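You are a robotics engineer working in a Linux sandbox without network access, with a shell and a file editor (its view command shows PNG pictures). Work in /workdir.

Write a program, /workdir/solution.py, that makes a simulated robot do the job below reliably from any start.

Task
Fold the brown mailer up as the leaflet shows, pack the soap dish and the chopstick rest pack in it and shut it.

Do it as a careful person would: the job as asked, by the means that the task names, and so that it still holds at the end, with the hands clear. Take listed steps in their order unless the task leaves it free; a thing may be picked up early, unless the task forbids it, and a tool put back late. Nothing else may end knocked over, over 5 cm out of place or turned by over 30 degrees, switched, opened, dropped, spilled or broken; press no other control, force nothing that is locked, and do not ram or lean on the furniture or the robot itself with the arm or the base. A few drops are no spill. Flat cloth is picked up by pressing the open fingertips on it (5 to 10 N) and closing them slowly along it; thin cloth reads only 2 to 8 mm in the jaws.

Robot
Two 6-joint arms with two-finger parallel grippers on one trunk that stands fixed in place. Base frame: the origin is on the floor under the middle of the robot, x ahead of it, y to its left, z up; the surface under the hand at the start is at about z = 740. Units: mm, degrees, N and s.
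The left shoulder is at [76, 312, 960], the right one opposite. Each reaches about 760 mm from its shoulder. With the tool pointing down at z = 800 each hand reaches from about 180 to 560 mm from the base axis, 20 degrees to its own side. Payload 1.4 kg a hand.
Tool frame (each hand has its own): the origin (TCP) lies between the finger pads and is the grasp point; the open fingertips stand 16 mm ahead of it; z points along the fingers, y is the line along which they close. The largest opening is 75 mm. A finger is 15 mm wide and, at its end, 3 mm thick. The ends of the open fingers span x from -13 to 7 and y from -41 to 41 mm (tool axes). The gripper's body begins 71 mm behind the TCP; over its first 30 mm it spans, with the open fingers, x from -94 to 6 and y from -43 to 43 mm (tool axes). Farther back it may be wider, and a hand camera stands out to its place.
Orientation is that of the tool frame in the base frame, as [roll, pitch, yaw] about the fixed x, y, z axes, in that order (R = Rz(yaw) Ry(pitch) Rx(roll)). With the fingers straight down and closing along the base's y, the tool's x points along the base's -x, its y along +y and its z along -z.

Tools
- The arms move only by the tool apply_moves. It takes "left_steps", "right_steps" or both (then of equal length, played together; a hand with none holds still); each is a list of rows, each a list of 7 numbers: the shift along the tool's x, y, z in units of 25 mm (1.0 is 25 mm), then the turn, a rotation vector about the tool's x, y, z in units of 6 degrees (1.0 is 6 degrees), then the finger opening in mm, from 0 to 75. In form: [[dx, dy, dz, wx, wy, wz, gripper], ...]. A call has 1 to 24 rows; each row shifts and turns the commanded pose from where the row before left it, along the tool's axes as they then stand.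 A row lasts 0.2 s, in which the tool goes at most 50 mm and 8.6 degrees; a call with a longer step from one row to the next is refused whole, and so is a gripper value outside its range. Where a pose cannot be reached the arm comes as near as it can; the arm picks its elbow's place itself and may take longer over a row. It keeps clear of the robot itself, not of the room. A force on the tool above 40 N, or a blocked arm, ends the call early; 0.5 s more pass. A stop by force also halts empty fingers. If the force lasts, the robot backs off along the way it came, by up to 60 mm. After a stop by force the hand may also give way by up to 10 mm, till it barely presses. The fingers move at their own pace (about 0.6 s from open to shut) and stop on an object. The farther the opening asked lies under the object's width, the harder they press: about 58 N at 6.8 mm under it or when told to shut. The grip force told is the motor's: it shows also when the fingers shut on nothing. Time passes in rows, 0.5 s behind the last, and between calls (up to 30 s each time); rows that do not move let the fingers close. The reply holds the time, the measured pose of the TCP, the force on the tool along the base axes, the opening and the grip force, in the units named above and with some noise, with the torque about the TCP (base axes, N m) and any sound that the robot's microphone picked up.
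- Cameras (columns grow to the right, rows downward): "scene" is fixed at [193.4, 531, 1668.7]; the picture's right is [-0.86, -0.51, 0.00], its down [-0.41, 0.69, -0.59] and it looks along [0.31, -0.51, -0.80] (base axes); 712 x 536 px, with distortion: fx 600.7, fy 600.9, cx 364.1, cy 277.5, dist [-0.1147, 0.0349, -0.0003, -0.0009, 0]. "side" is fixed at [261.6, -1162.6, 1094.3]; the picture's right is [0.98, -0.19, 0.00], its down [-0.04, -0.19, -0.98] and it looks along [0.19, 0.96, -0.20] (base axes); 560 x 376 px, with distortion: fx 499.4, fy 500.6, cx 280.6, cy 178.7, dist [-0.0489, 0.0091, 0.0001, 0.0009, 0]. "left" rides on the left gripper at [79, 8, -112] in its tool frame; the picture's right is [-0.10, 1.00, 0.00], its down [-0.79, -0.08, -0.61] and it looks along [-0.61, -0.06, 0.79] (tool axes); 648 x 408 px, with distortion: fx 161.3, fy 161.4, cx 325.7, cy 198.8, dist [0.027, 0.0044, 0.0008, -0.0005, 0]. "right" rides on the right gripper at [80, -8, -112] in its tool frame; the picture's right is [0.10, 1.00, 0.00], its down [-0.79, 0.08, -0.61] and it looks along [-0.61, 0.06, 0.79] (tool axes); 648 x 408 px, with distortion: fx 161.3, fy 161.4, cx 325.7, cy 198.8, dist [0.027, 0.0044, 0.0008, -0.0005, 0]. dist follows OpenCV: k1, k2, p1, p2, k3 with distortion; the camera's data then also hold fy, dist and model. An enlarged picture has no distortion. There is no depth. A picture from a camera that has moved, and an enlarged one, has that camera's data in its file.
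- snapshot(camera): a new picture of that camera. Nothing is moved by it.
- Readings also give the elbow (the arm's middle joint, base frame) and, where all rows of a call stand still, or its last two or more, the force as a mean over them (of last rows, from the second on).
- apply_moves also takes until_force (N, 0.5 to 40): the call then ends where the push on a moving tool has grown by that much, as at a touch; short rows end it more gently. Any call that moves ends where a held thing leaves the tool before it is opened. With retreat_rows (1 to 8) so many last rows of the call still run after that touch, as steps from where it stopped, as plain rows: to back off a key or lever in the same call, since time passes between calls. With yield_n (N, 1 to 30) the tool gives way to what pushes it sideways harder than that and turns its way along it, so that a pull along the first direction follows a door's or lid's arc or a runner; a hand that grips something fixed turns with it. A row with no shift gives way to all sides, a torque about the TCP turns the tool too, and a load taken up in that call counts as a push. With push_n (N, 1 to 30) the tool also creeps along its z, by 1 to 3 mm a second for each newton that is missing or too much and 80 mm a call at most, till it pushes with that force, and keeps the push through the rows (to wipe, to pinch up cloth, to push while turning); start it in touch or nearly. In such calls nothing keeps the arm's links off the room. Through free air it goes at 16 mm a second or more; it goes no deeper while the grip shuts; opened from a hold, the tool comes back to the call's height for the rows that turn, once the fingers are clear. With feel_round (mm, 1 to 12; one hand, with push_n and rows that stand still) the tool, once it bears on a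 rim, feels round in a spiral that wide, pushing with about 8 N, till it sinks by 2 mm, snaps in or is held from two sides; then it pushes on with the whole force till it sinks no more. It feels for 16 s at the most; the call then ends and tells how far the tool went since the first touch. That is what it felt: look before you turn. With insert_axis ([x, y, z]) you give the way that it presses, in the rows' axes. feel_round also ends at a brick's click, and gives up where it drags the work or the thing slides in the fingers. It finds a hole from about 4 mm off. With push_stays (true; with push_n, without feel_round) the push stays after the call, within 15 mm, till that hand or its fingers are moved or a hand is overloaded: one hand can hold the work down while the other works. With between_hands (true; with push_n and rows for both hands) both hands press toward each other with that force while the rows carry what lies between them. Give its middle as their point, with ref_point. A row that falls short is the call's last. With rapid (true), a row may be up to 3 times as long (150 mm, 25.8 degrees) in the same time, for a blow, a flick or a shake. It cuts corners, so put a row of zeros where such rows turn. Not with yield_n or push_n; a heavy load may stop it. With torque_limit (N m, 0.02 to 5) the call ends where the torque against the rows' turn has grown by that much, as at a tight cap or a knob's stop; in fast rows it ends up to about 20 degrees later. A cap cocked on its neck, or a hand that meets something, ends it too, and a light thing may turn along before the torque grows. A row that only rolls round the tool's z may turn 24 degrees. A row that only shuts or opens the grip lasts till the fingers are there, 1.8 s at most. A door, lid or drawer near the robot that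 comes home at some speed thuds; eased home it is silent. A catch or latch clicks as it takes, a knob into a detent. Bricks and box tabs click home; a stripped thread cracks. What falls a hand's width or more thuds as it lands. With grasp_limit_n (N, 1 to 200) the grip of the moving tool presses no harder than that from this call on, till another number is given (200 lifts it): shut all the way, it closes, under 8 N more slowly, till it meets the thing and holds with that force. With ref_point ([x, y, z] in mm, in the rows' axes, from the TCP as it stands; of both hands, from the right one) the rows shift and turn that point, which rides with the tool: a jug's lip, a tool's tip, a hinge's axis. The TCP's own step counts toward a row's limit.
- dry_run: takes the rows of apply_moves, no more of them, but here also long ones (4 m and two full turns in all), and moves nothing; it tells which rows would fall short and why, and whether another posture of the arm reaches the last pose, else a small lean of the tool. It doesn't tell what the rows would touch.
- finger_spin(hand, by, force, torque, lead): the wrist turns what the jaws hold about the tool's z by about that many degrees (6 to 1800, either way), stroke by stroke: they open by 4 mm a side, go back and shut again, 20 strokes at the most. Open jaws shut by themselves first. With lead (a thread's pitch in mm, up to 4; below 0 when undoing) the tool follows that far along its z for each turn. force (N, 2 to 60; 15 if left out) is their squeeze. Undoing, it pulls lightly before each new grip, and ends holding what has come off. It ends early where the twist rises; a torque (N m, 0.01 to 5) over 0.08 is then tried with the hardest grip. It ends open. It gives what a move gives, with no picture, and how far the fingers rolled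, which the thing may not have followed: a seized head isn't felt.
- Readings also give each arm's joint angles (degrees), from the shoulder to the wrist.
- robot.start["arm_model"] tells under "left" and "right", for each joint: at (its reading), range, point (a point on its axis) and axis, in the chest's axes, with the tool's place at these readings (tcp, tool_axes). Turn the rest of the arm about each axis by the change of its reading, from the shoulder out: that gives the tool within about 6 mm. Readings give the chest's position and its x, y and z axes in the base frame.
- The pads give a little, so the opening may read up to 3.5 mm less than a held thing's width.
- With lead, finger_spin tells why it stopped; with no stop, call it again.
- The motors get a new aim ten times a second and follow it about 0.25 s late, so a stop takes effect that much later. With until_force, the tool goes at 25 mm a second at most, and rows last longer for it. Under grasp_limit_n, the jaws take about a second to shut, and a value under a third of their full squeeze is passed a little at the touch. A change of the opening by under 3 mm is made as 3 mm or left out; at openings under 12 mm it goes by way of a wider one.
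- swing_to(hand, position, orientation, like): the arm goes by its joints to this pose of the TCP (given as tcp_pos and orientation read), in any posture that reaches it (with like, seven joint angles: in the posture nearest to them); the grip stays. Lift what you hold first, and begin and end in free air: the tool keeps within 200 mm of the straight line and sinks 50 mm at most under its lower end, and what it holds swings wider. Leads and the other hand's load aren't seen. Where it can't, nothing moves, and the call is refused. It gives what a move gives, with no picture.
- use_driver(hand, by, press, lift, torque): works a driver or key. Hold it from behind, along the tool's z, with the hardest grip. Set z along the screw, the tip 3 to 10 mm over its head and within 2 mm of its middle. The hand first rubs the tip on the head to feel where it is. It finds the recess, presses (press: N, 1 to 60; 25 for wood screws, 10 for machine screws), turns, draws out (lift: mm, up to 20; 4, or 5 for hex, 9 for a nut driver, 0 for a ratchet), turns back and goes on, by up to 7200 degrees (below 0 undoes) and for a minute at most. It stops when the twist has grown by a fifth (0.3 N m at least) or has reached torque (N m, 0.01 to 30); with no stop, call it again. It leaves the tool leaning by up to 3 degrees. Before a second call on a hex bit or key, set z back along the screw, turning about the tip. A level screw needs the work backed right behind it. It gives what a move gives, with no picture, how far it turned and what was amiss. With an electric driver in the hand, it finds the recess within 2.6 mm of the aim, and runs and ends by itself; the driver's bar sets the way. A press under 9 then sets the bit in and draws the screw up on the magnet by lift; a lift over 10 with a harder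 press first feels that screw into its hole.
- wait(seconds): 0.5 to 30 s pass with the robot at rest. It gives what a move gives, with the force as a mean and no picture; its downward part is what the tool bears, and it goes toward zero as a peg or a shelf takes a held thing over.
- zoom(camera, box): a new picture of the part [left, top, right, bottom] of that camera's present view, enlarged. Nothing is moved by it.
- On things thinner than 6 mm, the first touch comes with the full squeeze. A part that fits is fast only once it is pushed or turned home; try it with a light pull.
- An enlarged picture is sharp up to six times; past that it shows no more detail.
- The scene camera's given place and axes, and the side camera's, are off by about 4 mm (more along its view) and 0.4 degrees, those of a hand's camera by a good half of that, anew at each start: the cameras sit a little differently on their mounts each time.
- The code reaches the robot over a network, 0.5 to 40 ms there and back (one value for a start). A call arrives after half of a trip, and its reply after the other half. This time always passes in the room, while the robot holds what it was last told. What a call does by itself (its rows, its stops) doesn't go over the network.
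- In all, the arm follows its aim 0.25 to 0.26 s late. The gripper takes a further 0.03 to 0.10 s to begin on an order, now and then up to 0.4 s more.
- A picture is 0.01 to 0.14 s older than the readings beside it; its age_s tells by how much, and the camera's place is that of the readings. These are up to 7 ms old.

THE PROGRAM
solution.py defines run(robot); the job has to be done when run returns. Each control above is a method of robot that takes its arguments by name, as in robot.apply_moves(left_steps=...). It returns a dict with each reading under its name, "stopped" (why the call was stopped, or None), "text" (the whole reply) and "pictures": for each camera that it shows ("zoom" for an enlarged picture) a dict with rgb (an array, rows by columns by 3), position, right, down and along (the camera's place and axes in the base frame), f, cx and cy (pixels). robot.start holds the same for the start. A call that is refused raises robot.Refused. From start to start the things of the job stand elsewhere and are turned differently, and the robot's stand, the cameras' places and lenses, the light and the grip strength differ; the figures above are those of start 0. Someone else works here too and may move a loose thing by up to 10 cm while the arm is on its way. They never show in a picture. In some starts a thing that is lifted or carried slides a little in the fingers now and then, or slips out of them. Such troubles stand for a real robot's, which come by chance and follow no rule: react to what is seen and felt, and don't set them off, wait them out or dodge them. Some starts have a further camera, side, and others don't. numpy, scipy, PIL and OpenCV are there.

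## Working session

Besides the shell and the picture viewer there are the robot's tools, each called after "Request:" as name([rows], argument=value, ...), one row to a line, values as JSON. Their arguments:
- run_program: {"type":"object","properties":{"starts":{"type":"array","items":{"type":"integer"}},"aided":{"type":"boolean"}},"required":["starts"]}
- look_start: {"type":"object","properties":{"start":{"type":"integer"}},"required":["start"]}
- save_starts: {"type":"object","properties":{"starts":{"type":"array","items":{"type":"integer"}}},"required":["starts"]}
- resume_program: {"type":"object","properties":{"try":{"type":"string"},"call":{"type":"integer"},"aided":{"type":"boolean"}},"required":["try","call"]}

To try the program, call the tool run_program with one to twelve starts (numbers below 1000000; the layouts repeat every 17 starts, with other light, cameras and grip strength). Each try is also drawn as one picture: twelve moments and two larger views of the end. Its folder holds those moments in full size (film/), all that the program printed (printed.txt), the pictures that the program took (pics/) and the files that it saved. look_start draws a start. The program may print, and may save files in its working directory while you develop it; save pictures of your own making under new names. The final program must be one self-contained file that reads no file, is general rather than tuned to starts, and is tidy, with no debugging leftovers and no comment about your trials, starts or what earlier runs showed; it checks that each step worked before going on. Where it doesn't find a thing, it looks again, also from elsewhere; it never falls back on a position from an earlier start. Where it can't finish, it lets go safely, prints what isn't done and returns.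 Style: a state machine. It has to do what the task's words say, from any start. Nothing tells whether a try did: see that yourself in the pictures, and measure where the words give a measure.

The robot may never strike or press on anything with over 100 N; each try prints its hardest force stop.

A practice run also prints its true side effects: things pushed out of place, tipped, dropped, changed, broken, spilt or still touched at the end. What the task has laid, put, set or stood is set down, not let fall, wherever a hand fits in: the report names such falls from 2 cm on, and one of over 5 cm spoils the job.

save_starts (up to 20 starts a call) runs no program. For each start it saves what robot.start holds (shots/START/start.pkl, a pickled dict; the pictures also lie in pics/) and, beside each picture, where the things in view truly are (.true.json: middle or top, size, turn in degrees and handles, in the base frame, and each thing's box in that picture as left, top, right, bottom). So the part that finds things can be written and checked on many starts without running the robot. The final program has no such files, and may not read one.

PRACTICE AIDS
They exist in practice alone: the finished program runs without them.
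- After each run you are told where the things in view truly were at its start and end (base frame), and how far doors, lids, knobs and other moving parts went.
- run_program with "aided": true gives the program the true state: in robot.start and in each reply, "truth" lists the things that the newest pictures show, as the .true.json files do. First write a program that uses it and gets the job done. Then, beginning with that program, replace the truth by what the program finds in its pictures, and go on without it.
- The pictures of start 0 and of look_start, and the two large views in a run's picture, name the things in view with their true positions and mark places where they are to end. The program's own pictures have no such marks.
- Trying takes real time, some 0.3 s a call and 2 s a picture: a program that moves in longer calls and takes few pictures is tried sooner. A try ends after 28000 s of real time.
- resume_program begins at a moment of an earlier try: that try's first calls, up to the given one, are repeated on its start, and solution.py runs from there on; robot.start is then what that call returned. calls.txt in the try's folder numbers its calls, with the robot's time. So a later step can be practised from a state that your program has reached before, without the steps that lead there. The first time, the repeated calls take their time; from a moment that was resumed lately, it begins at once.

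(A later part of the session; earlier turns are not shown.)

```bash
cd /workdir && wc -l src/*.py exp/*.py && cat src/base.py src/model.py
```

```text
   134 src/base.py
   125 src/find.py
   316 src/fit.py
   202 src/job.py
   100 src/model.py
   252 src/rig.py
   251 src/rig_old.py
   266 src/work.py
     3 exp/all.py
   111 exp/common.py
    91 exp/dev.py
    33 exp/dev0.py
    32 exp/e1.py
    11 exp/e10.py
    15 exp/e11.py
    20 exp/e12.py
    17 exp/e13.py
    33 exp/e2.py
    16 exp/e3.py
    26 exp/e4.py
    30 exp/e5.py
    19 exp/e6.py
    18 exp/e7.py
    25 exp/e8.py
    23 exp/e9.py
    20 exp/x1.py
     4 exp/x2.py
  2193 total
import itertools
import math
import time

import cv2
import numpy as np
from scipy import ndimage, optimize
from scipy.spatial.transform import Rotation

HANDS = ("left", "right")
TABLE = 740.0
X, Y, Z = np.eye(3)


def vec(*a):
    return np.array(a, float)


def unit(v):
    v = np.asarray(v, float)
    return v / np.linalg.norm(v)


def rot(axis, deg):
    return cv2.Rodrigues(unit(axis) * math.radians(deg))[0]


def rotvec(R):
    """Rotation vector of R in degrees."""
    return np.degrees(Rotation.from_matrix(R).as_rotvec())


def from_rotvec(w):
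    return cv2.Rodrigues(np.radians(np.asarray(w, float)))[0]


def frame(R=None, p=(0, 0, 0)):
    T = np.eye(4)
    if R is not None:
        T[:3, :3] = R
    T[:3, 3] = p
    return T


def inv(T):
    return frame(T[:3, :3].T, -T[:3, :3].T @ T[:3, 3])


def apply(T, pts):
    return np.asarray(pts, float) @ T[:3, :3].T + T[:3, 3]


def about(point, axis, deg):
    R = rot(axis, deg)
    return frame(R, np.asarray(point, float) - R @ point)


def blend(A, B, s):
    R = A[:3, :3] @ from_rotvec(s * rotvec(A[:3, :3].T @ B[:3, :3]))
    return frame(R, A[:3, 3] + s * (B[:3, 3] - A[:3, 3]))


def wrap(deg):
    return (deg + 180) % 360 - 180


def sin(deg):
    return np.sin(np.radians(deg))


def cos(deg):
    return np.cos(np.radians(deg))


def atan2(y, x):
    return np.degrees(np.arctan2(y, x))


def yaw_of(T):
    return atan2(T[1, 0], T[0, 0])


def shifted(T, d):
    return frame(T[:3, :3], T[:3, 3] + d)


class Kinematics:
    """Forward and inverse kinematics of one arm, from the model that the robot gives."""

    USED = [0, 1, 3, 4, 5, 6]

    def __init__(self, start, hand):
        model = start["arm_model"][hand]
        self.side = 1 if hand == "right" else -1
        self.chest = frame(Rotation.from_matrix(np.array(start["chest axes"]).T).as_matrix(), start["chest position"])
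        self.at, self.range, self.points, self.axes = (np.array(model[key], float)[self.USED]
                                                       for key in ("at", "range", "point", "axis"))
        self.tool = frame(Rotation.from_matrix(np.array(model["tool_axes"]).T).as_matrix(), model["tcp"])
        tool, points, _ = self.chain(vec(0, 0, 90, 90, 90, 0))
        tool, (self.base, self.shoulder, elbow, knuckle, roll, _) = inv(self.chest) @ tool, apply(inv(self.chest), points)
        self.upper, self.fore = np.linalg.norm(elbow - self.shoulder), np.linalg.norm(knuckle - elbow)
        self.crook = atan2(knuckle[2] - elbow[2], knuckle[0] - elbow[0])
        self.link = knuckle[2] - roll[2]
        self.wrist = apply(inv(tool), knuckle - self.link * Z)

    def chain(self, q):
        """The tool's pose, and a point on each joint's axis with that axis."""
        T, points, axes = self.chest, [], []
        for p, a, d in zip(self.points, self.axes, q - self.at):
            points.append(apply(T, p))
            axes.append(T[:3, :3] @ unit(a))
            T = T @ about(p, a, d)
        return T @ self.tool, np.array(points), np.array(axes)

    def solve(self, T):
        """Joint angles for tool poses, and the degrees left to the nearest limit (below 0: out of reach)."""
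        T = inv(self.chest) @ T
        x, z, wrist = T[..., :3, 0], T[..., :3, 2], T[..., :3, :3] @ self.wrist + T[..., :3, 3]
        out = (wrist - self.base) * (1, 1, 0)
        radius = np.linalg.norm(out, axis=-1)
        out = out / radius[..., None]
        pitch = atan2(np.sum(z * out, -1), z[..., 2]) % 360
        swing = -np.degrees(np.arcsin(np.sum(z * np.cross(Z, out), -1).clip(-1, 1)))
        axis = cos(pitch)[..., None] * out - sin(pitch)[..., None] * Z
        roll = atan2(np.sum(np.cross(axis, x) * z, -1), np.sum(axis * x, -1))
        ahead = radius - (self.shoulder - self.base)[0] - self.link * sin(pitch)
        up = wrist[..., 2] - self.shoulder[2] - self.link * cos(pitch)
        stretch = (ahead ** 2 + up ** 2 - self.upper ** 2 - self.fore ** 2) / (2 * self.upper * self.fore)
        bend = np.degrees(np.arccos(stretch.clip(-1, 1)))
        lift = atan2(ahead, up) - atan2(self.fore * sin(bend), self.upper + self.fore * cos(bend))
        q = np.stack([self.side * atan2(out[..., 1], out[..., 0]), lift, bend + self.crook,
                      pitch - lift - bend - self.crook, 90 + self.side * swing, self.side * roll], -1)
        room = np.minimum(q - self.range[:, 0], self.range[:, 1] - q).min(-1)
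        return q, np.minimum(room, (bend - 15) / 2)


# The mailer, in its own frame: x along its length, y toward the lid, z up from the table.
CARD = 2.8


def mirrored(points):
    return [(-u, v) for u, v in reversed(points)]


def make_panels():
    """name -> (parent, a point on the crease, the crease's axis, outline on the flat blank)."""
    def both(half):
        return half + mirrored(half)

    notch = [(10.4 * math.sin(a), -117.5 + 10.4 * math.cos(a)) for a in np.radians([15, 52, 90])]
    panels = {
        "floor": (None, (0, 0), X, both([(98.3, -57.5), (98.3, 57.5)])),
        "front": ("floor", (0, -57.5), -X, both(notch + [(95.2, -117.5), (95.2, -57.5)])),
        "back": ("floor", (0, 57.5), X, both([(95.2, 57.5), (95.2, 117.6)])),
        "lid": ("back", (0, 117.6), X, both([(87.4, 117.6), (87.4, 229.6)])),
        "tuck": ("lid", (0, 229.3), X, both([(82.7, 229.6), (82.7, 261.5), (81.0, 270.0), (76.2, 277.1),
                                             (69.1, 281.8), (60.7, 283.5)])),
    }
    ear = [(95.2, 61.1), (144.6, 61.1), (148.6, 65.0), (148.6, 99.8), (123.9, 113.8), (95.2, 116.0)]
    tab = [(223.3, 19.6), (226.3, 21.6), (226.3, 39.0), (223.3, 41.0)]
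    sides = {
        "front_ear": ("front", 95.0, [(u, -v) for u, v in reversed(ear)]),
        "back_ear": ("back", 95.0, ear),
        "outer": ("floor", 98.3, [(98.3, -57.5), (103.5, -59.0), (158.6, -59.0),
                                  (158.6, 59.0), (103.5, 59.0), (98.3, 57.5)]),
        "top": ("outer", 158.3, [(158.6, -55.2), (165.0, -55.0), (165.0, 55.0), (158.6, 55.2)]),
        "inner": ("top", 165.0, [(165.0, -55.0), (223.3, -51.8)] + [(u, -v) for u, v in reversed(tab)] + tab
                  + [(223.3, 51.8), (165.0, 55.0)]),
        "wing": ("lid", 87.0, [(87.4, 120.9), (95.7, 122.3), (104.3, 126.3), (113.0, 133.0), (120.7, 141.6),
                               (129.0, 153.3), (138.3, 167.3), (138.3, 205.2), (87.4, 223.0)]),
    }
    for sign, tag in ((1, "R"), (-1, "L")):
        for name, (parent, u, outline) in sides.items():
            panels[name + tag] = (parent + tag if parent in sides else parent, (sign * u, 0), -sign * Y,
                                  outline if sign > 0 else mirrored(outline))
    return panels


PANELS = make_panels()
CREASES = [name for name in PANELS if name != "floor"]
FOLDS = [name for name in CREASES if not name.startswith("top")]
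SLOTS = [[(a * 89.6, b * 18.3), (a * 89.6, b * 42.3), (a * 94.2, b * 42.3), (a * 94.2, b * 18.3)][::a * b]
         for a in (1, -1) for b in (1, -1)]


def panel_frames(angles):
    """For each panel, the motion that takes it from the flat blank to its folded place."""
    frames = {"floor": np.eye(4)}
    for name in CREASES:
        parent, point, axis, _ = PANELS[name]
        frames[name] = frames[parent] @ about(vec(*point, CARD / 2), axis, angles.get(name, 0.0))
    return frames


class View:
    """A picture with its camera."""

    def __init__(self, picture):
        self.rgb = np.ascontiguousarray(picture["rgb"], np.uint8)
        axes = np.array([picture["right"], picture["down"], picture["along"]], float).T
        self.pose = frame(Rotation.from_matrix(axes).as_matrix(), picture["position"])
        self.f = vec(picture["f"], picture.get("fy", picture["f"]))
        self.c = vec(picture["cx"], picture["cy"])
        self.dist = np.array(picture.get("dist", np.zeros(5)), float)
        self.size = vec(self.rgb.shape[1], self.rgb.shape[0])
        self.covered = np.zeros(self.rgb.shape[:2], bool)
        self.given, self.pivot, self.offset = self.pose.copy(), self.pose[:3, 3].copy(), np.zeros(6)
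        self.doubt = np.diag(vec(4, 4, 4, 0.4, 0.4, 0.4) ** 2)

    def distort(self, n):
        k1, k2, p1, p2, k3 = self.dist
        x, y = n[..., 0], n[..., 1]
        r = x * x + y * y
        g = 1 + r * (k1 + r * (k2 + r * k3))
        return np.stack([x * g + 2 * p1 * x * y + p2 * (r + 2 * x * x),
                         y * g + p1 * (r + 2 * y * y) + 2 * p2 * x * y], -1)

    def pixels(self, local):
        """Pixels of points given in the camera's own frame."""
        return self.distort(local[..., :2] / np.maximum(local[..., 2:], 1.0)) * self.f + self.c

    def project(self, points):
        return self.pixels(apply(inv(self.pose), points))

    def rays(self, px):
        d = (np.asarray(px, float) - self.c) / self.f
        n = d.copy()
        for _ in range(25):
            n = n + 0.6 * (d - self.distort(n))
        return np.concatenate([n, np.ones_like(n[..., :1])], -1) @ self.pose[:3, :3].T

    def on_plane(self, px, z):
        r = self.rays(px)
        return self.pose[:3, 3] + r * ((z - self.pose[2, 3]) / r[..., 2:])
```

```bash
cd /workdir && cat src/rig.py
```

```text
TIP = frame(None, (0, 0, 16))
DOWN = np.diag([-1.0, 1.0, -1.0])
GIVE = np.degrees(1 / vec(80, 80, 80, 20, 20, 20))    # degrees that each joint yields to one N m
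DRAG = vec(0.15, 0.45, 0.5, 0.3, 0.15, 0.25)          # degrees that each joint trails by friction


class Trouble(Exception):
    """A step did not work."""


class Aim:
    """A pose for the fingertips, with the opening and the force and torque (N mm) that they are to exert there."""

    def __init__(self, pose, grip=None, force=(0, 0, 0), torque=(0, 0, 0), pace=30.0):
        self.pose, self.grip, self.pace = pose, grip, pace
        self.force, self.torque = np.array(force, float), np.array(torque, float)


def attitude(heading, lean=0.0, roll=0.0, sway=0.0):
    """Tool axes: fingers down, rolled about themselves, tips leaning ahead (and swayed left), then headed."""
    return rot(Z, heading) @ rot(X, sway) @ rot(Y, -lean) @ rot(Z, roll) @ DOWN


def pad_at(R, point, width, facing):
    """The fingertips' pose that puts the end of one pad, the one that faces this way, at the point."""
    return frame(R, point + np.sign(R[:, 1] @ facing) * R[:, 1] * width / 2)


def rod(a, b, radius):
    along = unit(b - a)
    across = unit(np.cross(along, X if abs(along[0]) < 0.8 else Y))
    return np.array([end + rot(along, turn) @ across * radius for end in (a, b) for turn in range(0, 360, 45)])


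class Arm:
    """One arm: its readings, its calibration, and the rows that take its fingertips along a path."""

    def __init__(self, start, hand):
        self.hand = hand
        self.kin = Kinematics(start, hand)
        self.side = self.kin.side
        self.bias, self.sag, self.mount = np.zeros(6), np.zeros(3), np.zeros(6)
        self.read(start)
        self.rest()
        self.camera = inv(self.reading) @ View(start["pictures"][hand]).pose

    def read(self, reply):
        R = Rotation.from_euler("xyz", reply[self.hand + "_orientation"], degrees=True).as_matrix()
        self.reading = frame(R, reply[self.hand + "_tcp_pos"])
        self.q = self.kin.solve(self.reading)[0]
        self.force = np.array(reply[self.hand + "_ft_force"], float)
        self.width = float(np.clip(reply[self.hand + "_grip_width"], 0, 75))

    def rest(self):
        """Take the measured pose as the commanded one, as the robot does after a stop."""
        self.command, self.q_aim, self.trim = self.reading.copy(), self.q.copy(), np.zeros(6)
        self.aim = Aim(self.tip, self.width)

    def error(self, q):
        """How far the joints truly are from their readings: an offset, and a sag under the hand's weight."""
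        _, points, axes = self.kin.chain(q)
        hand = points[5] + 80 * self.side * axes[5]
        levers = np.einsum("ni,ni->n", np.cross(hand - points[1:4], -Z), axes[1:4]) / 1000
        return self.bias + np.r_[0, self.sag * levers, 0, 0]

    @property
    def tool(self):
        return self.kin.chain(self.q + self.error(self.q))[0]

    @property
    def tip(self):
        return self.tool @ TIP

    def room(self, poses):
        """Degrees left to the nearest joint limit in the worst of these fingertip poses."""
        return float(self.kin.solve(np.array(poses) @ inv(TIP))[1].min())

    def bearing(self, point):
        """Heading and distance of a point from the arm's base."""
        x, y, _ = point - apply(self.kin.chest, self.kin.base)
        return atan2(y, x), math.hypot(x, y)

    def hulls(self):
        """Convex bodies that enclose the arm."""
        tool, points, axes = self.kin.chain(self.q + self.error(self.q))
        links = [rod(points[1], points[2], 50), rod(points[2], points[3], 62), rod(points[3], points[5], 45),
                 rod(points[4] + 55 * axes[4], points[4] - 55 * axes[4], 38)]
        return [apply(tool, hull) for hull in hand_hulls(self.width)] + links

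    def row(self, aim):
        """The row that leads to this aim, allowing for the joints' friction and softness."""
        q = self.kin.solve(aim.pose @ inv(TIP))[0]
        q = q - self.error(q)
        step = q - self.q_aim
        self.trim += (DRAG * np.sign(step) - self.trim) * (1 - np.exp(-np.abs(step) / 0.3))
        _, points, axes = self.kin.chain(q)
        torque = np.einsum("ni,ni->n", np.cross(aim.pose[:3, 3] - points, aim.force) + aim.torque, axes) / 1000
        command = self.kin.chain(q + self.trim + GIVE * torque)[0]
        change = inv(self.command) @ command
        excess = max(np.linalg.norm(change[:3, 3]) / 49, np.linalg.norm(rotvec(change[:3, :3])) / 8.5, 1.0)
        command = blend(self.command, command, 1 / excess)
        change = inv(self.command) @ command
        self.command, self.q_aim, self.aim = command, q, aim
        return [float(x) for x in (*change[:3, 3] / 25, *rotvec(change[:3, :3]) / 6, np.clip(aim.grip, 0, 75))]

    def spread(self, aims):
        """Fill in the aims so that each is one row from the last."""
        out, last = [], self.aim
        for aim in aims:
            grip = last.grip if aim.grip is None else aim.grip
            push = np.linalg.norm(aim.force - last.force)
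            turn = np.linalg.norm(rotvec(last.pose[:3, :3].T @ aim.pose[:3, :3]))
            count = max(1, math.ceil(max(np.linalg.norm(aim.pose[:3, 3] - last.pose[:3, 3]) / aim.pace,
                                         (turn + push) / 6.0, push / 3.0) - 1e-6))
            out += [Aim(blend(last.pose, aim.pose, s), grip, last.force + s * (aim.force - last.force),
                        last.torque + s * (aim.torque - last.torque)) for s in np.arange(1, count + 1) / count]
            last = out[-1]
        return out

    def route(self, goal, grip=None, height=0.0):
        """Aims that lead to the goal at no less than this height, turning the way that the joints allow."""
        ends = [shifted(T, max(0.0, TABLE + height - T[2, 3]) * Z) for T in (self.aim.pose, goal)]
        a, b = self.kin.solve(np.array(ends) @ inv(TIP))[0]
        count = math.ceil(max(np.abs(b - a).max() / 20, np.linalg.norm(ends[1][:3, 3] - ends[0][:3, 3]) / 120, 1))
        between = []
        for s in np.arange(1, count) / count:
            swung = self.kin.chain(a + s * (b - a))[0] @ TIP
            straight = frame(swung[:3, :3], blend(*ends, s)[:3, 3])
            between.append(straight if self.room([straight]) > 3 else swung)
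        return [Aim(ends[0])] + [Aim(T, grip, pace=40) for T in between + [ends[1]]] + [Aim(goal, grip)]


class Rig:
    """The robot with both arms and its cameras."""

    def __init__(self, robot):
        self.robot = robot
        self.arms = {hand: Arm(robot.start, hand) for hand in HANDS}
        self.fixed = {name: View(picture) for name, picture in robot.start["pictures"].items() if name not in HANDS}
        self.calibrated = False
        self.heard = ""

    def send(self, rows, squeeze):
        options = {"grasp_limit_n": squeeze} if squeeze else {}
        reply = self.robot.apply_moves(**{hand + "_steps": steps for hand, steps in rows.items()}, **options)
        for arm in self.arms.values():
            arm.read(reply)
            if "now the measured one" in reply["text"]:
                arm.rest()
        self.heard += reply["text"]
        if reply["stopped"] or "out of reach" in reply["text"]:
            raise Trouble(reply["stopped"] or "a pose was out of reach")

    def move(self, paths, squeeze=None):
        """Play a list of aims for each of the given arms, together; squeeze limits the grip force from now on."""
        paths = {arm: arm.spread(aims) for arm, aims in paths.items()}
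        for arm, path in paths.items():
            if arm.room([aim.pose for aim in path]) < min(0.0, arm.room([arm.aim.pose]) - 1):
                raise Trouble(f"the {arm.hand} hand cannot reach {np.round(path[-1].pose[:3, 3])}")
        count = max(map(len, paths.values()))
        for first in range(0, count, 24):
            self.send({arm.hand: [arm.row(path[min(i, len(path) - 1)]) for i in range(first, min(first + 24, count))]
                       for arm, path in paths.items()}, squeeze)

    def settle(self, *arms):
        """In free air, nudge the joints until the readings are at the aim."""
        for _ in range(3):
            rows = {}
            for arm in arms:
                miss, aim = np.linalg.norm(arm.tip[:3, 3] - arm.aim.pose[:3, 3]), arm.aim
                if miss > 14:
                    arm.rest()
                elif miss > 1.2:
                    arm.trim += 0.6 * np.clip(arm.q_aim - arm.q, -1, 1)
                if miss > 1.2:
                    rows[arm.hand] = [arm.row(aim)]
            if not rows:
                break
            self.send(rows, None)

    def view(self, camera, around=None):
        """A new picture, enlarged around some points if given, with its pose corrected and the arms marked in it."""
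        if around is None:
            view = View(self.robot.snapshot(camera=camera)["pictures"][camera])
        else:
            whole = self.fixed[camera]
            px = whole.project(around)
            half = whole.size * np.clip((np.ptp(px, axis=0) / whole.size).max() / 2 + 0.03, 0.12, 0.5)
            middle = np.clip((px.min(0) + px.max(0)) / 2, half, whole.size - half)
            box = [int(x) for x in (*(middle - half), *(middle + half))]
            view = View(self.robot.zoom(camera=camera, box=box)["pictures"]["zoom"])
        view.name = camera
        if camera in HANDS:
            arm = self.arms[camera]
            view.given = arm.tool @ twist(arm.camera[:3, 3], arm.mount) @ arm.camera
            view.pivot = arm.tip[:3, 3]
            mm, degrees = (1.2, 0.35) if self.calibrated else (8, 4)
            loaded = 1 + np.linalg.norm(arm.aim.force) / 6
            view.doubt = np.diag(np.repeat([mm * loaded, degrees * loaded], 3) ** 2)
        else:
            view.given = twist(view.pivot, self.fixed[camera].offset) @ view.pose
            if self.calibrated:
                view.doubt = np.diag(np.repeat([0.4, 0.02], 3) ** 2)
        view.pose = view.given.copy()
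        for arm in self.arms.values():
            stalk = [rod(apply(arm.tool, (0, 0, -124)), apply(arm.tool, (105, 0, -124)), 18)]
            cover(view, arm.hulls()[:-4] if arm.hand == camera else arm.hulls() + stalk, 3)
        return view

    def calibrate(self, sightings, pose):
        """Find the joints' and cameras' errors from views of the flat blank, each fitted to the given pose.

        A sighting is a fitted view with the joint readings at its time. Returns the blank's corrected pose.
        """
        start = {"left": 0, "right": 15, **{name: 36 + 6 * i for i, name in enumerate(self.fixed)}}
        arm_prior = [2.5] * 6 + [1.5] * 3 + [2.0] * 3 + [0.25] * 3
        prior = np.array(arm_prior * 2 + [30, 30, 1, 0.01, 0.01, 10] + [4, 4, 4, 0.4, 0.4, 0.4] * len(self.fixed))

        def take(x):
            for hand, arm in self.arms.items():
                arm.bias, arm.sag, arm.mount = np.split(x[start[hand]:start[hand] + 15], [6, 9])
            for name, whole in self.fixed.items():
                whole.offset = x[start[name]:start[name] + 6]
            return twist(pose[:3, 3], x[30:36])

        def misfit(x):
            shift, out = take(x), [x / prior]
            for view, q in sightings:
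                if view.name in HANDS:
                    arm = self.arms[view.name]
                    camera = arm.kin.chain(q + arm.error(q))[0] @ twist(arm.camera[:3, 3], arm.mount) @ arm.camera
                    centre, scale = view.pivot, np.repeat([0.7, 0.2], 3)
                else:
                    camera = twist(view.pivot, self.fixed[view.name].offset) @ view.given
                    centre, scale = pose[:3, 3], np.repeat([0.3, 0.3], 3)
                gap = shift @ view.pose @ inv(camera)
                out.append(np.r_[apply(gap, centre) - centre, rotvec(gap[:3, :3])] / scale)
            return np.concatenate(out)

        x = np.zeros(len(prior))
        J = np.array([misfit(d) for d in np.eye(len(x)) * 0.01]).T * 100 - 100 * misfit(x)[:, None]
        for _ in range(5):
            x = x - np.linalg.lstsq(J, misfit(x), rcond=None)[0]
        self.calibrated = np.sqrt(np.mean(misfit(x)[len(x):] ** 2)) < 2.0
        shift = take(x * self.calibrated)
        for arm in self.arms.values():
            arm.aim = Aim(arm.kin.chain(arm.q_aim + arm.error(arm.q_aim))[0] @ TIP, arm.aim.grip)
        if not self.calibrated:
            raise Trouble("the views of the blank do not agree")
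        return shift @ pose
```

```bash
cd /workdir && cat src/work.py
```

```text
FULL = 200.0                      # the grip limit that means none
CENTRE = frame(None, (0, 60, 0))  # the middle of the flat blank
DEPTH = ndimage.distance_transform_edt(RASTER > 0) / 2


class Crease:
    """A place on a crease, with the directions in which its panel lies flat (out) and rises (up)."""

    def __init__(self, mailer, name, along=0.0):
        parent, point, axis, _ = PANELS[name]
        T = mailer.frames()[NAMES.index(parent)]
        self.point = apply(T, vec(*point, CARD / 2 + 0.5) + along * np.abs(axis))
        self.axis, self.up = T[:3, :3] @ axis, T[:3, 2]
        self.out = np.cross(self.up, self.axis)

    def ray(self, angle):
        return cos(angle) * self.out + sin(angle) * self.up

    def at(self, angle, radius, behind=0.0):
        """A point of the panel at this fold, or behind its outer face."""
        return self.point + radius * self.ray(angle) - behind * self.ray(angle + 90)

    def hand(self, tilt, lean, way):
        """Tool axes with the jaws across the crease, tilted toward the parent panel and leaning along the crease."""
        ahead = way * self.axis
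        level = np.column_stack([ahead, np.cross(self.up, ahead), self.up])
        return rot(self.axis, tilt) @ level @ attitude(0, lean)


class Worker:
    """The skills that the job is made of."""

    def __init__(self, robot):
        self.rig = Rig(robot)
        self.left, self.right = self.arms = [self.rig.arms[hand] for hand in HANDS]
        self.mailer = None
        self.edge = self.far = None

    def look(self, **unsure):
        """Bring the mailer's model up to date; tells how far its corners have moved."""
        before = self.mailer
        for attempt in range(3):
            guess = relocate(self.rig.view("scene"), before) if attempt else before
            corners = np.vstack(guess.hulls())
            views = [self.rig.view(name, corners) for name in self.rig.fixed] + [self.rig.view(hand) for hand in HANDS]
            found = track(views, guess, unsure if attempt < 2 else {**dict.fromkeys(FOLDS, 20), **unsure})
            if found.quality > 0.5:
                self.mailer = found
                floor = before.hulls()[0]
                return np.linalg.norm(found.hulls()[0] - floor, axis=1).max()
        raise Trouble("the mailer is not to be seen as expected")

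    def expect(self, doubt=15, **angles):
        """Look at creases that should now be folded about this far."""
        self.mailer = self.mailer.copy(**angles)
        self.look(**dict.fromkeys(angles, doubt))

    def park(self, *arms):
        places = {arm: frame(attitude(arm.side * 35, 15), (300, -arm.side * 400, TABLE + 190)) for arm in arms}
        away = {arm: arm.route(place, None, 110) for arm, place in places.items()
                if not np.allclose(place, arm.aim.pose, atol=0.1)}
        if away:
            self.rig.move(away)

    def approach(self, plan, height=90):
        """Bring the hands to the start of a plan, and plan anew while the mailer is found moved."""
        for _ in range(4):
            paths = plan()
            self.rig.move({arm: arm.route(path[0].pose, path[0].grip, height) for arm, path in paths.items()}, FULL)
            if self.look() < 10:
                return plan()
        raise Trouble("the mailer does not stay in place")

    def easiest(self, arm, path, crease, leans=(0, 10, 20)):
        """The path at a crease with the first lean that leaves the joints enough room, or else the most."""
        return max((path(crease, lean, way) for lean in leans for way in (1, -1)),
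                   key=lambda aims: min(arm.room([aim.pose for aim in aims]), 12))

    def locate(self, name):
        """The pose of an item on the table, if need be after looking from other places."""
        for x, y in ((0, 0), (430, 330), (300, 520), (380, 130)):
            if x:
                self.rig.move({arm: arm.route(frame(attitude(0, 20), (x, -arm.side * y, TABLE + 260)), 0, 260)
                               for arm in self.arms})
            pose = find_item([self.rig.view(camera) for camera in ("scene", *HANDS)], name, self.mailer, self.edge)
            if pose is not None:
                return pose
        raise Trouble(f"the {name} is not to be seen")

    def transfer(self, name, goals, height):
        """Set an item down at one of these poses."""
        def plan(item):
            options = []
            for arm in self.arms:
                heading = arm.bearing(item[:3, 3])[0]
                for goal, way, lean in itertools.product(goals, (0, 180), range(0, 31, 5)):
                    R = rot(rot(Z, heading) @ Y, -lean) @ attitude(yaw_of(item) + way)
                    take = frame(R, item[:3, 3] + Z * (4 + 30 * abs(R[2, 1])))
                    put = goal @ inv(item) @ take
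                    room = arm.room([take, put, shifted(take, Z * height), shifted(put, Z * height)])
                    cost = lean + 120 * abs(R[2, 1]) + arm.bearing(item[:3, 3])[1] / 20 + goals_cost(goal)
                    options.append((20 * min(room, 8) + 0.05 * room - cost, arm, take, put))
            return max(options, key=lambda option: option[0])[1:]

        def goals_cost(goal):
            return 0.1 * [g is goal for g in goals].index(True)

        item = self.locate(name)
        for _ in range(4):
            arm, take, put = plan(item)
            self.park(*(other for other in self.arms if other is not arm))
            self.rig.move({arm: arm.route(shifted(take, Z * 50), 75, height)}, FULL)
            before, item = item, self.locate(name)
            if np.linalg.norm(plan(item)[1] - take) < 12:
                break
        arm, take, put = plan(item)
        self.rig.move({arm: arm.route(shifted(take, Z * 22), 75, 40)})
        self.rig.settle(arm)
        self.rig.move({arm: [Aim(take, 75, pace=8)]})
        self.rig.move({arm: [Aim(take, 0)] * 6}, 10)
        self.rig.move({arm: [Aim(shifted(take, Z * 15), pace=8)] + arm.route(shifted(put, Z * height), None, height)})
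        if abs(arm.width - ITEMS[name][0][1]) > 8:
            raise Trouble(f"the {name} is not in the hand")
        self.rig.settle(arm)
        self.rig.move({arm: [Aim(shifted(put, Z * 12), pace=20), Aim(put, force=-1.5 * Z, pace=4)]})
        self.rig.move({arm: [Aim(put, arm.width + 12)] * 3 + [Aim(shifted(put, Z * height), pace=20)]})

    def slide(self, goal):
        """One stroke that drags the flat blank toward a pose, under a fingertip of each hand."""
        def plan():
            start = self.mailer.pose @ CENTRE
            shift = 1.3 * ((goal @ CENTRE)[:3, 3] - start[:3, 3]) * (1, 1, 0)
            shift *= min(1.0, 130 / np.linalg.norm(shift))
            outline = apply(inv(start), np.vstack(self.mailer.hulls()))
            for share in (1, 0.6, 0.3, 0):
                turn = share * np.clip(1.25 * wrap(yaw_of(goal) - self.mailer.yaw), -55, 55)
                poses = [frame(rot(Z, s * turn) @ start[:3, :3], start[:3, 3] + s * shift) for s in np.linspace(0, 1, 13)]
                reach = [apply(T, outline)[:, 0].max() for T in poses]
                if max(reach) <= max(self.far - 15, reach[0]):
                    break
            paths = {}
            for arm in self.arms:
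                toward = start[:3, :3].T @ rot(Z, -turn / 2) @ (-arm.side * Y)
                spots = [radius * toward + Z * (CARD + 1) for radius in range(160, 60, -5)]
                spot = next(p for p in spots if DEPTH[tuple(((apply(CENTRE, p)[:2] - RASTER_ORIGIN) * 2).astype(int)[::-1])] > 14)
                points = [apply(T, spot) for T in poses]
                heading, distance = max(map(arm.bearing, points), key=lambda bearing: bearing[1])
                R = attitude(heading, np.clip((distance - 440) / 4, 10, 35))
                pull = [3.5 * unit(b - a) - 5 * Z for a, b in zip(points, points[1:])]
                paths[arm] = [Aim(frame(R, points[0] + 40 * Z), 0), Aim(frame(R, points[0]), pace=10),
                              Aim(frame(R, points[0]), force=-5 * Z),
                              *(Aim(frame(R, p), force=f) for p, f in zip(points[1:], pull)),
                              Aim(frame(R, points[-1])), Aim(frame(R, points[-1] + 70 * Z))]
            return paths

        self.rig.move(self.approach(plan, 60))
        self.mailer = find_blank([self.rig.view(camera) for camera in ("scene", *HANDS)])
        self.look()

    def lever(self, arm, name, length, along, tilt, leans=(0, 10, 20)):
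        """Raise a panel a step: one finger pins its parent while the other lifts its edge as the hand tilts."""
        double = name.startswith("inner")
        rest = min(self.mailer.angles[name] * (1 + double), 48.0)
        pin, bite = 69 + 2 * double - length * cos(rest), length * sin(rest)
        press, squeeze, tilt = ((22, 12, 42) if double else (22, 20, 24)) if bite < 5 else (16, 13, tilt)
        moment = 190 if name in ("front", "tuck") else 110
        tilts = np.linspace(0, tilt, math.ceil(tilt / 5) + 1)[1:]
        lifts = np.minimum(1.0, (bite + pin * sin(tilts)) / length)
        widths = pin * cos(tilts) + length * np.sqrt(1 - lifts ** 2)
        shut = lifts[-1] > 0.7
        last = pin * cos(tilt) + 3 if shut else widths[-1]

        def path(crease, lean, way):
            foot = crease.point - pin * crease.out + (2 + 5 * sin(lean)) * Z

            def aim(tilt, width, grip, force, moment=0.0, share=1.0):
                T = pad_at(crease.hand(tilt, lean, way), foot + 3 * Z * sin(max(tilt, 0)), width, crease.out)
                return Aim(T, grip, -force * Z, share * np.cross(foot - T[:3, 3], -force * Z) + moment * crease.axis, 4)

            down = aim(-2.2, 75, 75, 0)
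            leave = frame(crease.hand(0, lean, way), crease.point + 10 * crease.out + 40 * Z)
            return [Aim(shifted(down.pose, Z * (bite + 25)), 75), Aim(shifted(down.pose, 5 * Z), pace=10),
                    down, aim(-2.2, 75, 75, press, 0, 0.7), *[aim(-2.2, 69 + 2 * double, 58, press, 0, 0.7)] * 5,
                    *(aim(t, w, max(w - 9, pin * cos(t) + 3), press, moment * min(t / 14, 1 + t / 100))
                      for t, w in zip(tilts, widths)),
                    *(aim(tilt, w, max(w - 9, last), press, 1.5 * moment) for w in np.linspace(widths[-1], last, 8 * shut)),
                    *[aim(tilt, last, last - 9 * (not shut), press, 1.3 * moment)] * 2,
                    *(aim(tilt, w, w, 0.7 * press) for w in np.linspace(last, 75, 5)[1:]),
                    aim(tilt, 75, 75, 0), Aim(leave), Aim(shifted(leave, 45 * Z))]

        def plan():
            return {arm: self.easiest(arm, path, Crease(self.mailer, "top" + name[-1] if double else name, along), leans)}

        aims = self.approach(plan)[arm]
        self.rig.move({arm: aims[:2]})
        self.rig.settle(arm)
        reached = tilt + (90 if shut else math.degrees(math.asin(lifts[-1])))
        self.mailer = self.mailer.copy(**{name: 0.55 * (reached / (1 + double) - 11)})
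        self.rig.move({arm: aims[2:]}, squeeze)
        self.look(**{name: (8 + 0.15 * reached) / (1 + double)})

    def pin(self, arm, name, behind, along, tilt, leans=(0, 10, 20)):
        """A path on which closed fingers press the floor down, this far behind one of its creases."""
        def path(crease, lean, way):
            height = 1 + 3 * sin(abs(tilt)) + 5 * sin(lean)
            spot = frame(crease.hand(tilt, lean, way), crease.point - behind * crease.out + height * Z)
            return [Aim(shifted(spot, 30 * Z), 0), Aim(spot, pace=10), Aim(spot, force=-22 * Z)]

        return self.easiest(arm, path, Crease(self.mailer, name, along), leans)

    def scoop(self, arm, name, along, edge, angle, moment, leans=(0, 10, 20)):
        """A path on which one finger slips under a raised edge and folds the crease up to this angle."""
        def path(crease, lean, way):
            def aim(a, inset, load, height=0.0):
                R = crease.hand(np.interp(a, (80, 145), (-58, -35)), lean, way)
                point = crease.at(a, length - inset, np.interp(a, (0, 15, 120), (0, 1.5, 2))) + height * Z
                force = load * moment * np.interp(a, (0, 20, 145), (0, 0.5, 1)) / (length - inset) * crease.ray(a + 90)
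                return Aim(pad_at(R, point, 22, Z), 22, force, pace=10)

            reach, gap = (edge - crease.point) @ crease.out, edge[2] - TABLE
            length, rest = math.hypot(reach, gap), atan2(gap, reach)
            low = np.clip(gap / 2 - 2, 2, 4) + 5 * sin(lean)
            first, last = aim(0, -12, 0, low), aim(0.45 * angle - 10, -15, 0)
            return [Aim(shifted(first.pose, 30 * Z), 22), first, aim(0, length - reach + min(gap - 3, 12), 0, low),
                    *(aim(a, 14, 1) for a in np.linspace(rest + 700 / length, angle, 16)), *[aim(angle, 14, 1)] * 2,
                    *(aim(s * angle, 14, 2 * s - 1) for s in (0.85, 0.7, 0.5)), last, Aim(shifted(last.pose, 30 * (Z + crease.out)))]

        return self.easiest(arm, path, Crease(self.mailer, name, along), leans)

    def hold_and_push(self, holder, pusher, plan, height=90):
        """Play a plan in which one hand holds the mailer down while the other follows its path."""
        paths = self.approach(lambda: dict(zip((holder, pusher), plan())), height)
        self.rig.move({holder: paths[holder], pusher: paths[pusher][:2]})
        self.rig.settle(pusher)
        self.rig.move({pusher: paths[pusher][2:]})
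        self.rig.move({holder: paths[holder][1::-1]})

    def carry(self, goal):
        """Move the mailer over the table to a pose, held by its front wall."""
        def plan():
            crease, options = Crease(self.mailer, "front"), []
            angle = min(self.mailer.angles["front"] + 8, 90)
            before = [arm for arm in self.arms if apply(inv(self.mailer.pose) @ arm.kin.chest, arm.kin.base)[1] < -150]
            for arm, along, lean, way, share in itertools.product(before or self.arms, (30, -30), (0, 15), (1, -1), (1, 0.7, 0.4)):
                hold = frame(crease.hand(angle - 90, lean, way), crease.at(angle - 4, 38) + along * crease.axis)
                poses = [blend(self.mailer.pose, goal, s) @ inv(self.mailer.pose) @ hold for s in np.linspace(0, share, 7)]
                poses = [shifted(hold, -50 * hold[:3, 2]), *poses, shifted(poses[-1], -50 * poses[-1][:3, 2])]
                room = arm.room(poses)
                options.append((10 * min(room, 8) + 30 * share + 0.1 * (room - lean), arm, poses))
            _, arm, poses = max(options, key=lambda option: option[0])
            self.park(*(other for other in self.arms if other is not arm))
            return {arm: [Aim(poses[0], 30), Aim(poses[1], pace=12), *[Aim(poses[1], 0)] * 4,
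                          *(Aim(T, pace=15) for T in poses[2:-1]), *[Aim(poses[-2], 30)] * 3, Aim(poses[-1])]}

        for _ in range(4):
            miss = inv(goal) @ self.mailer.pose
            if np.linalg.norm(miss[:2, 3]) < 15 and abs(yaw_of(miss)) < 5:
                return
            paths = self.approach(plan, 110)
            (aims,) = paths.values()
            self.rig.move(paths)
            self.mailer.pose = aims[-2].pose @ inv(aims[1].pose) @ self.mailer.pose
            self.look(front=5)
        raise Trouble("the mailer could not be brought to its place")
```

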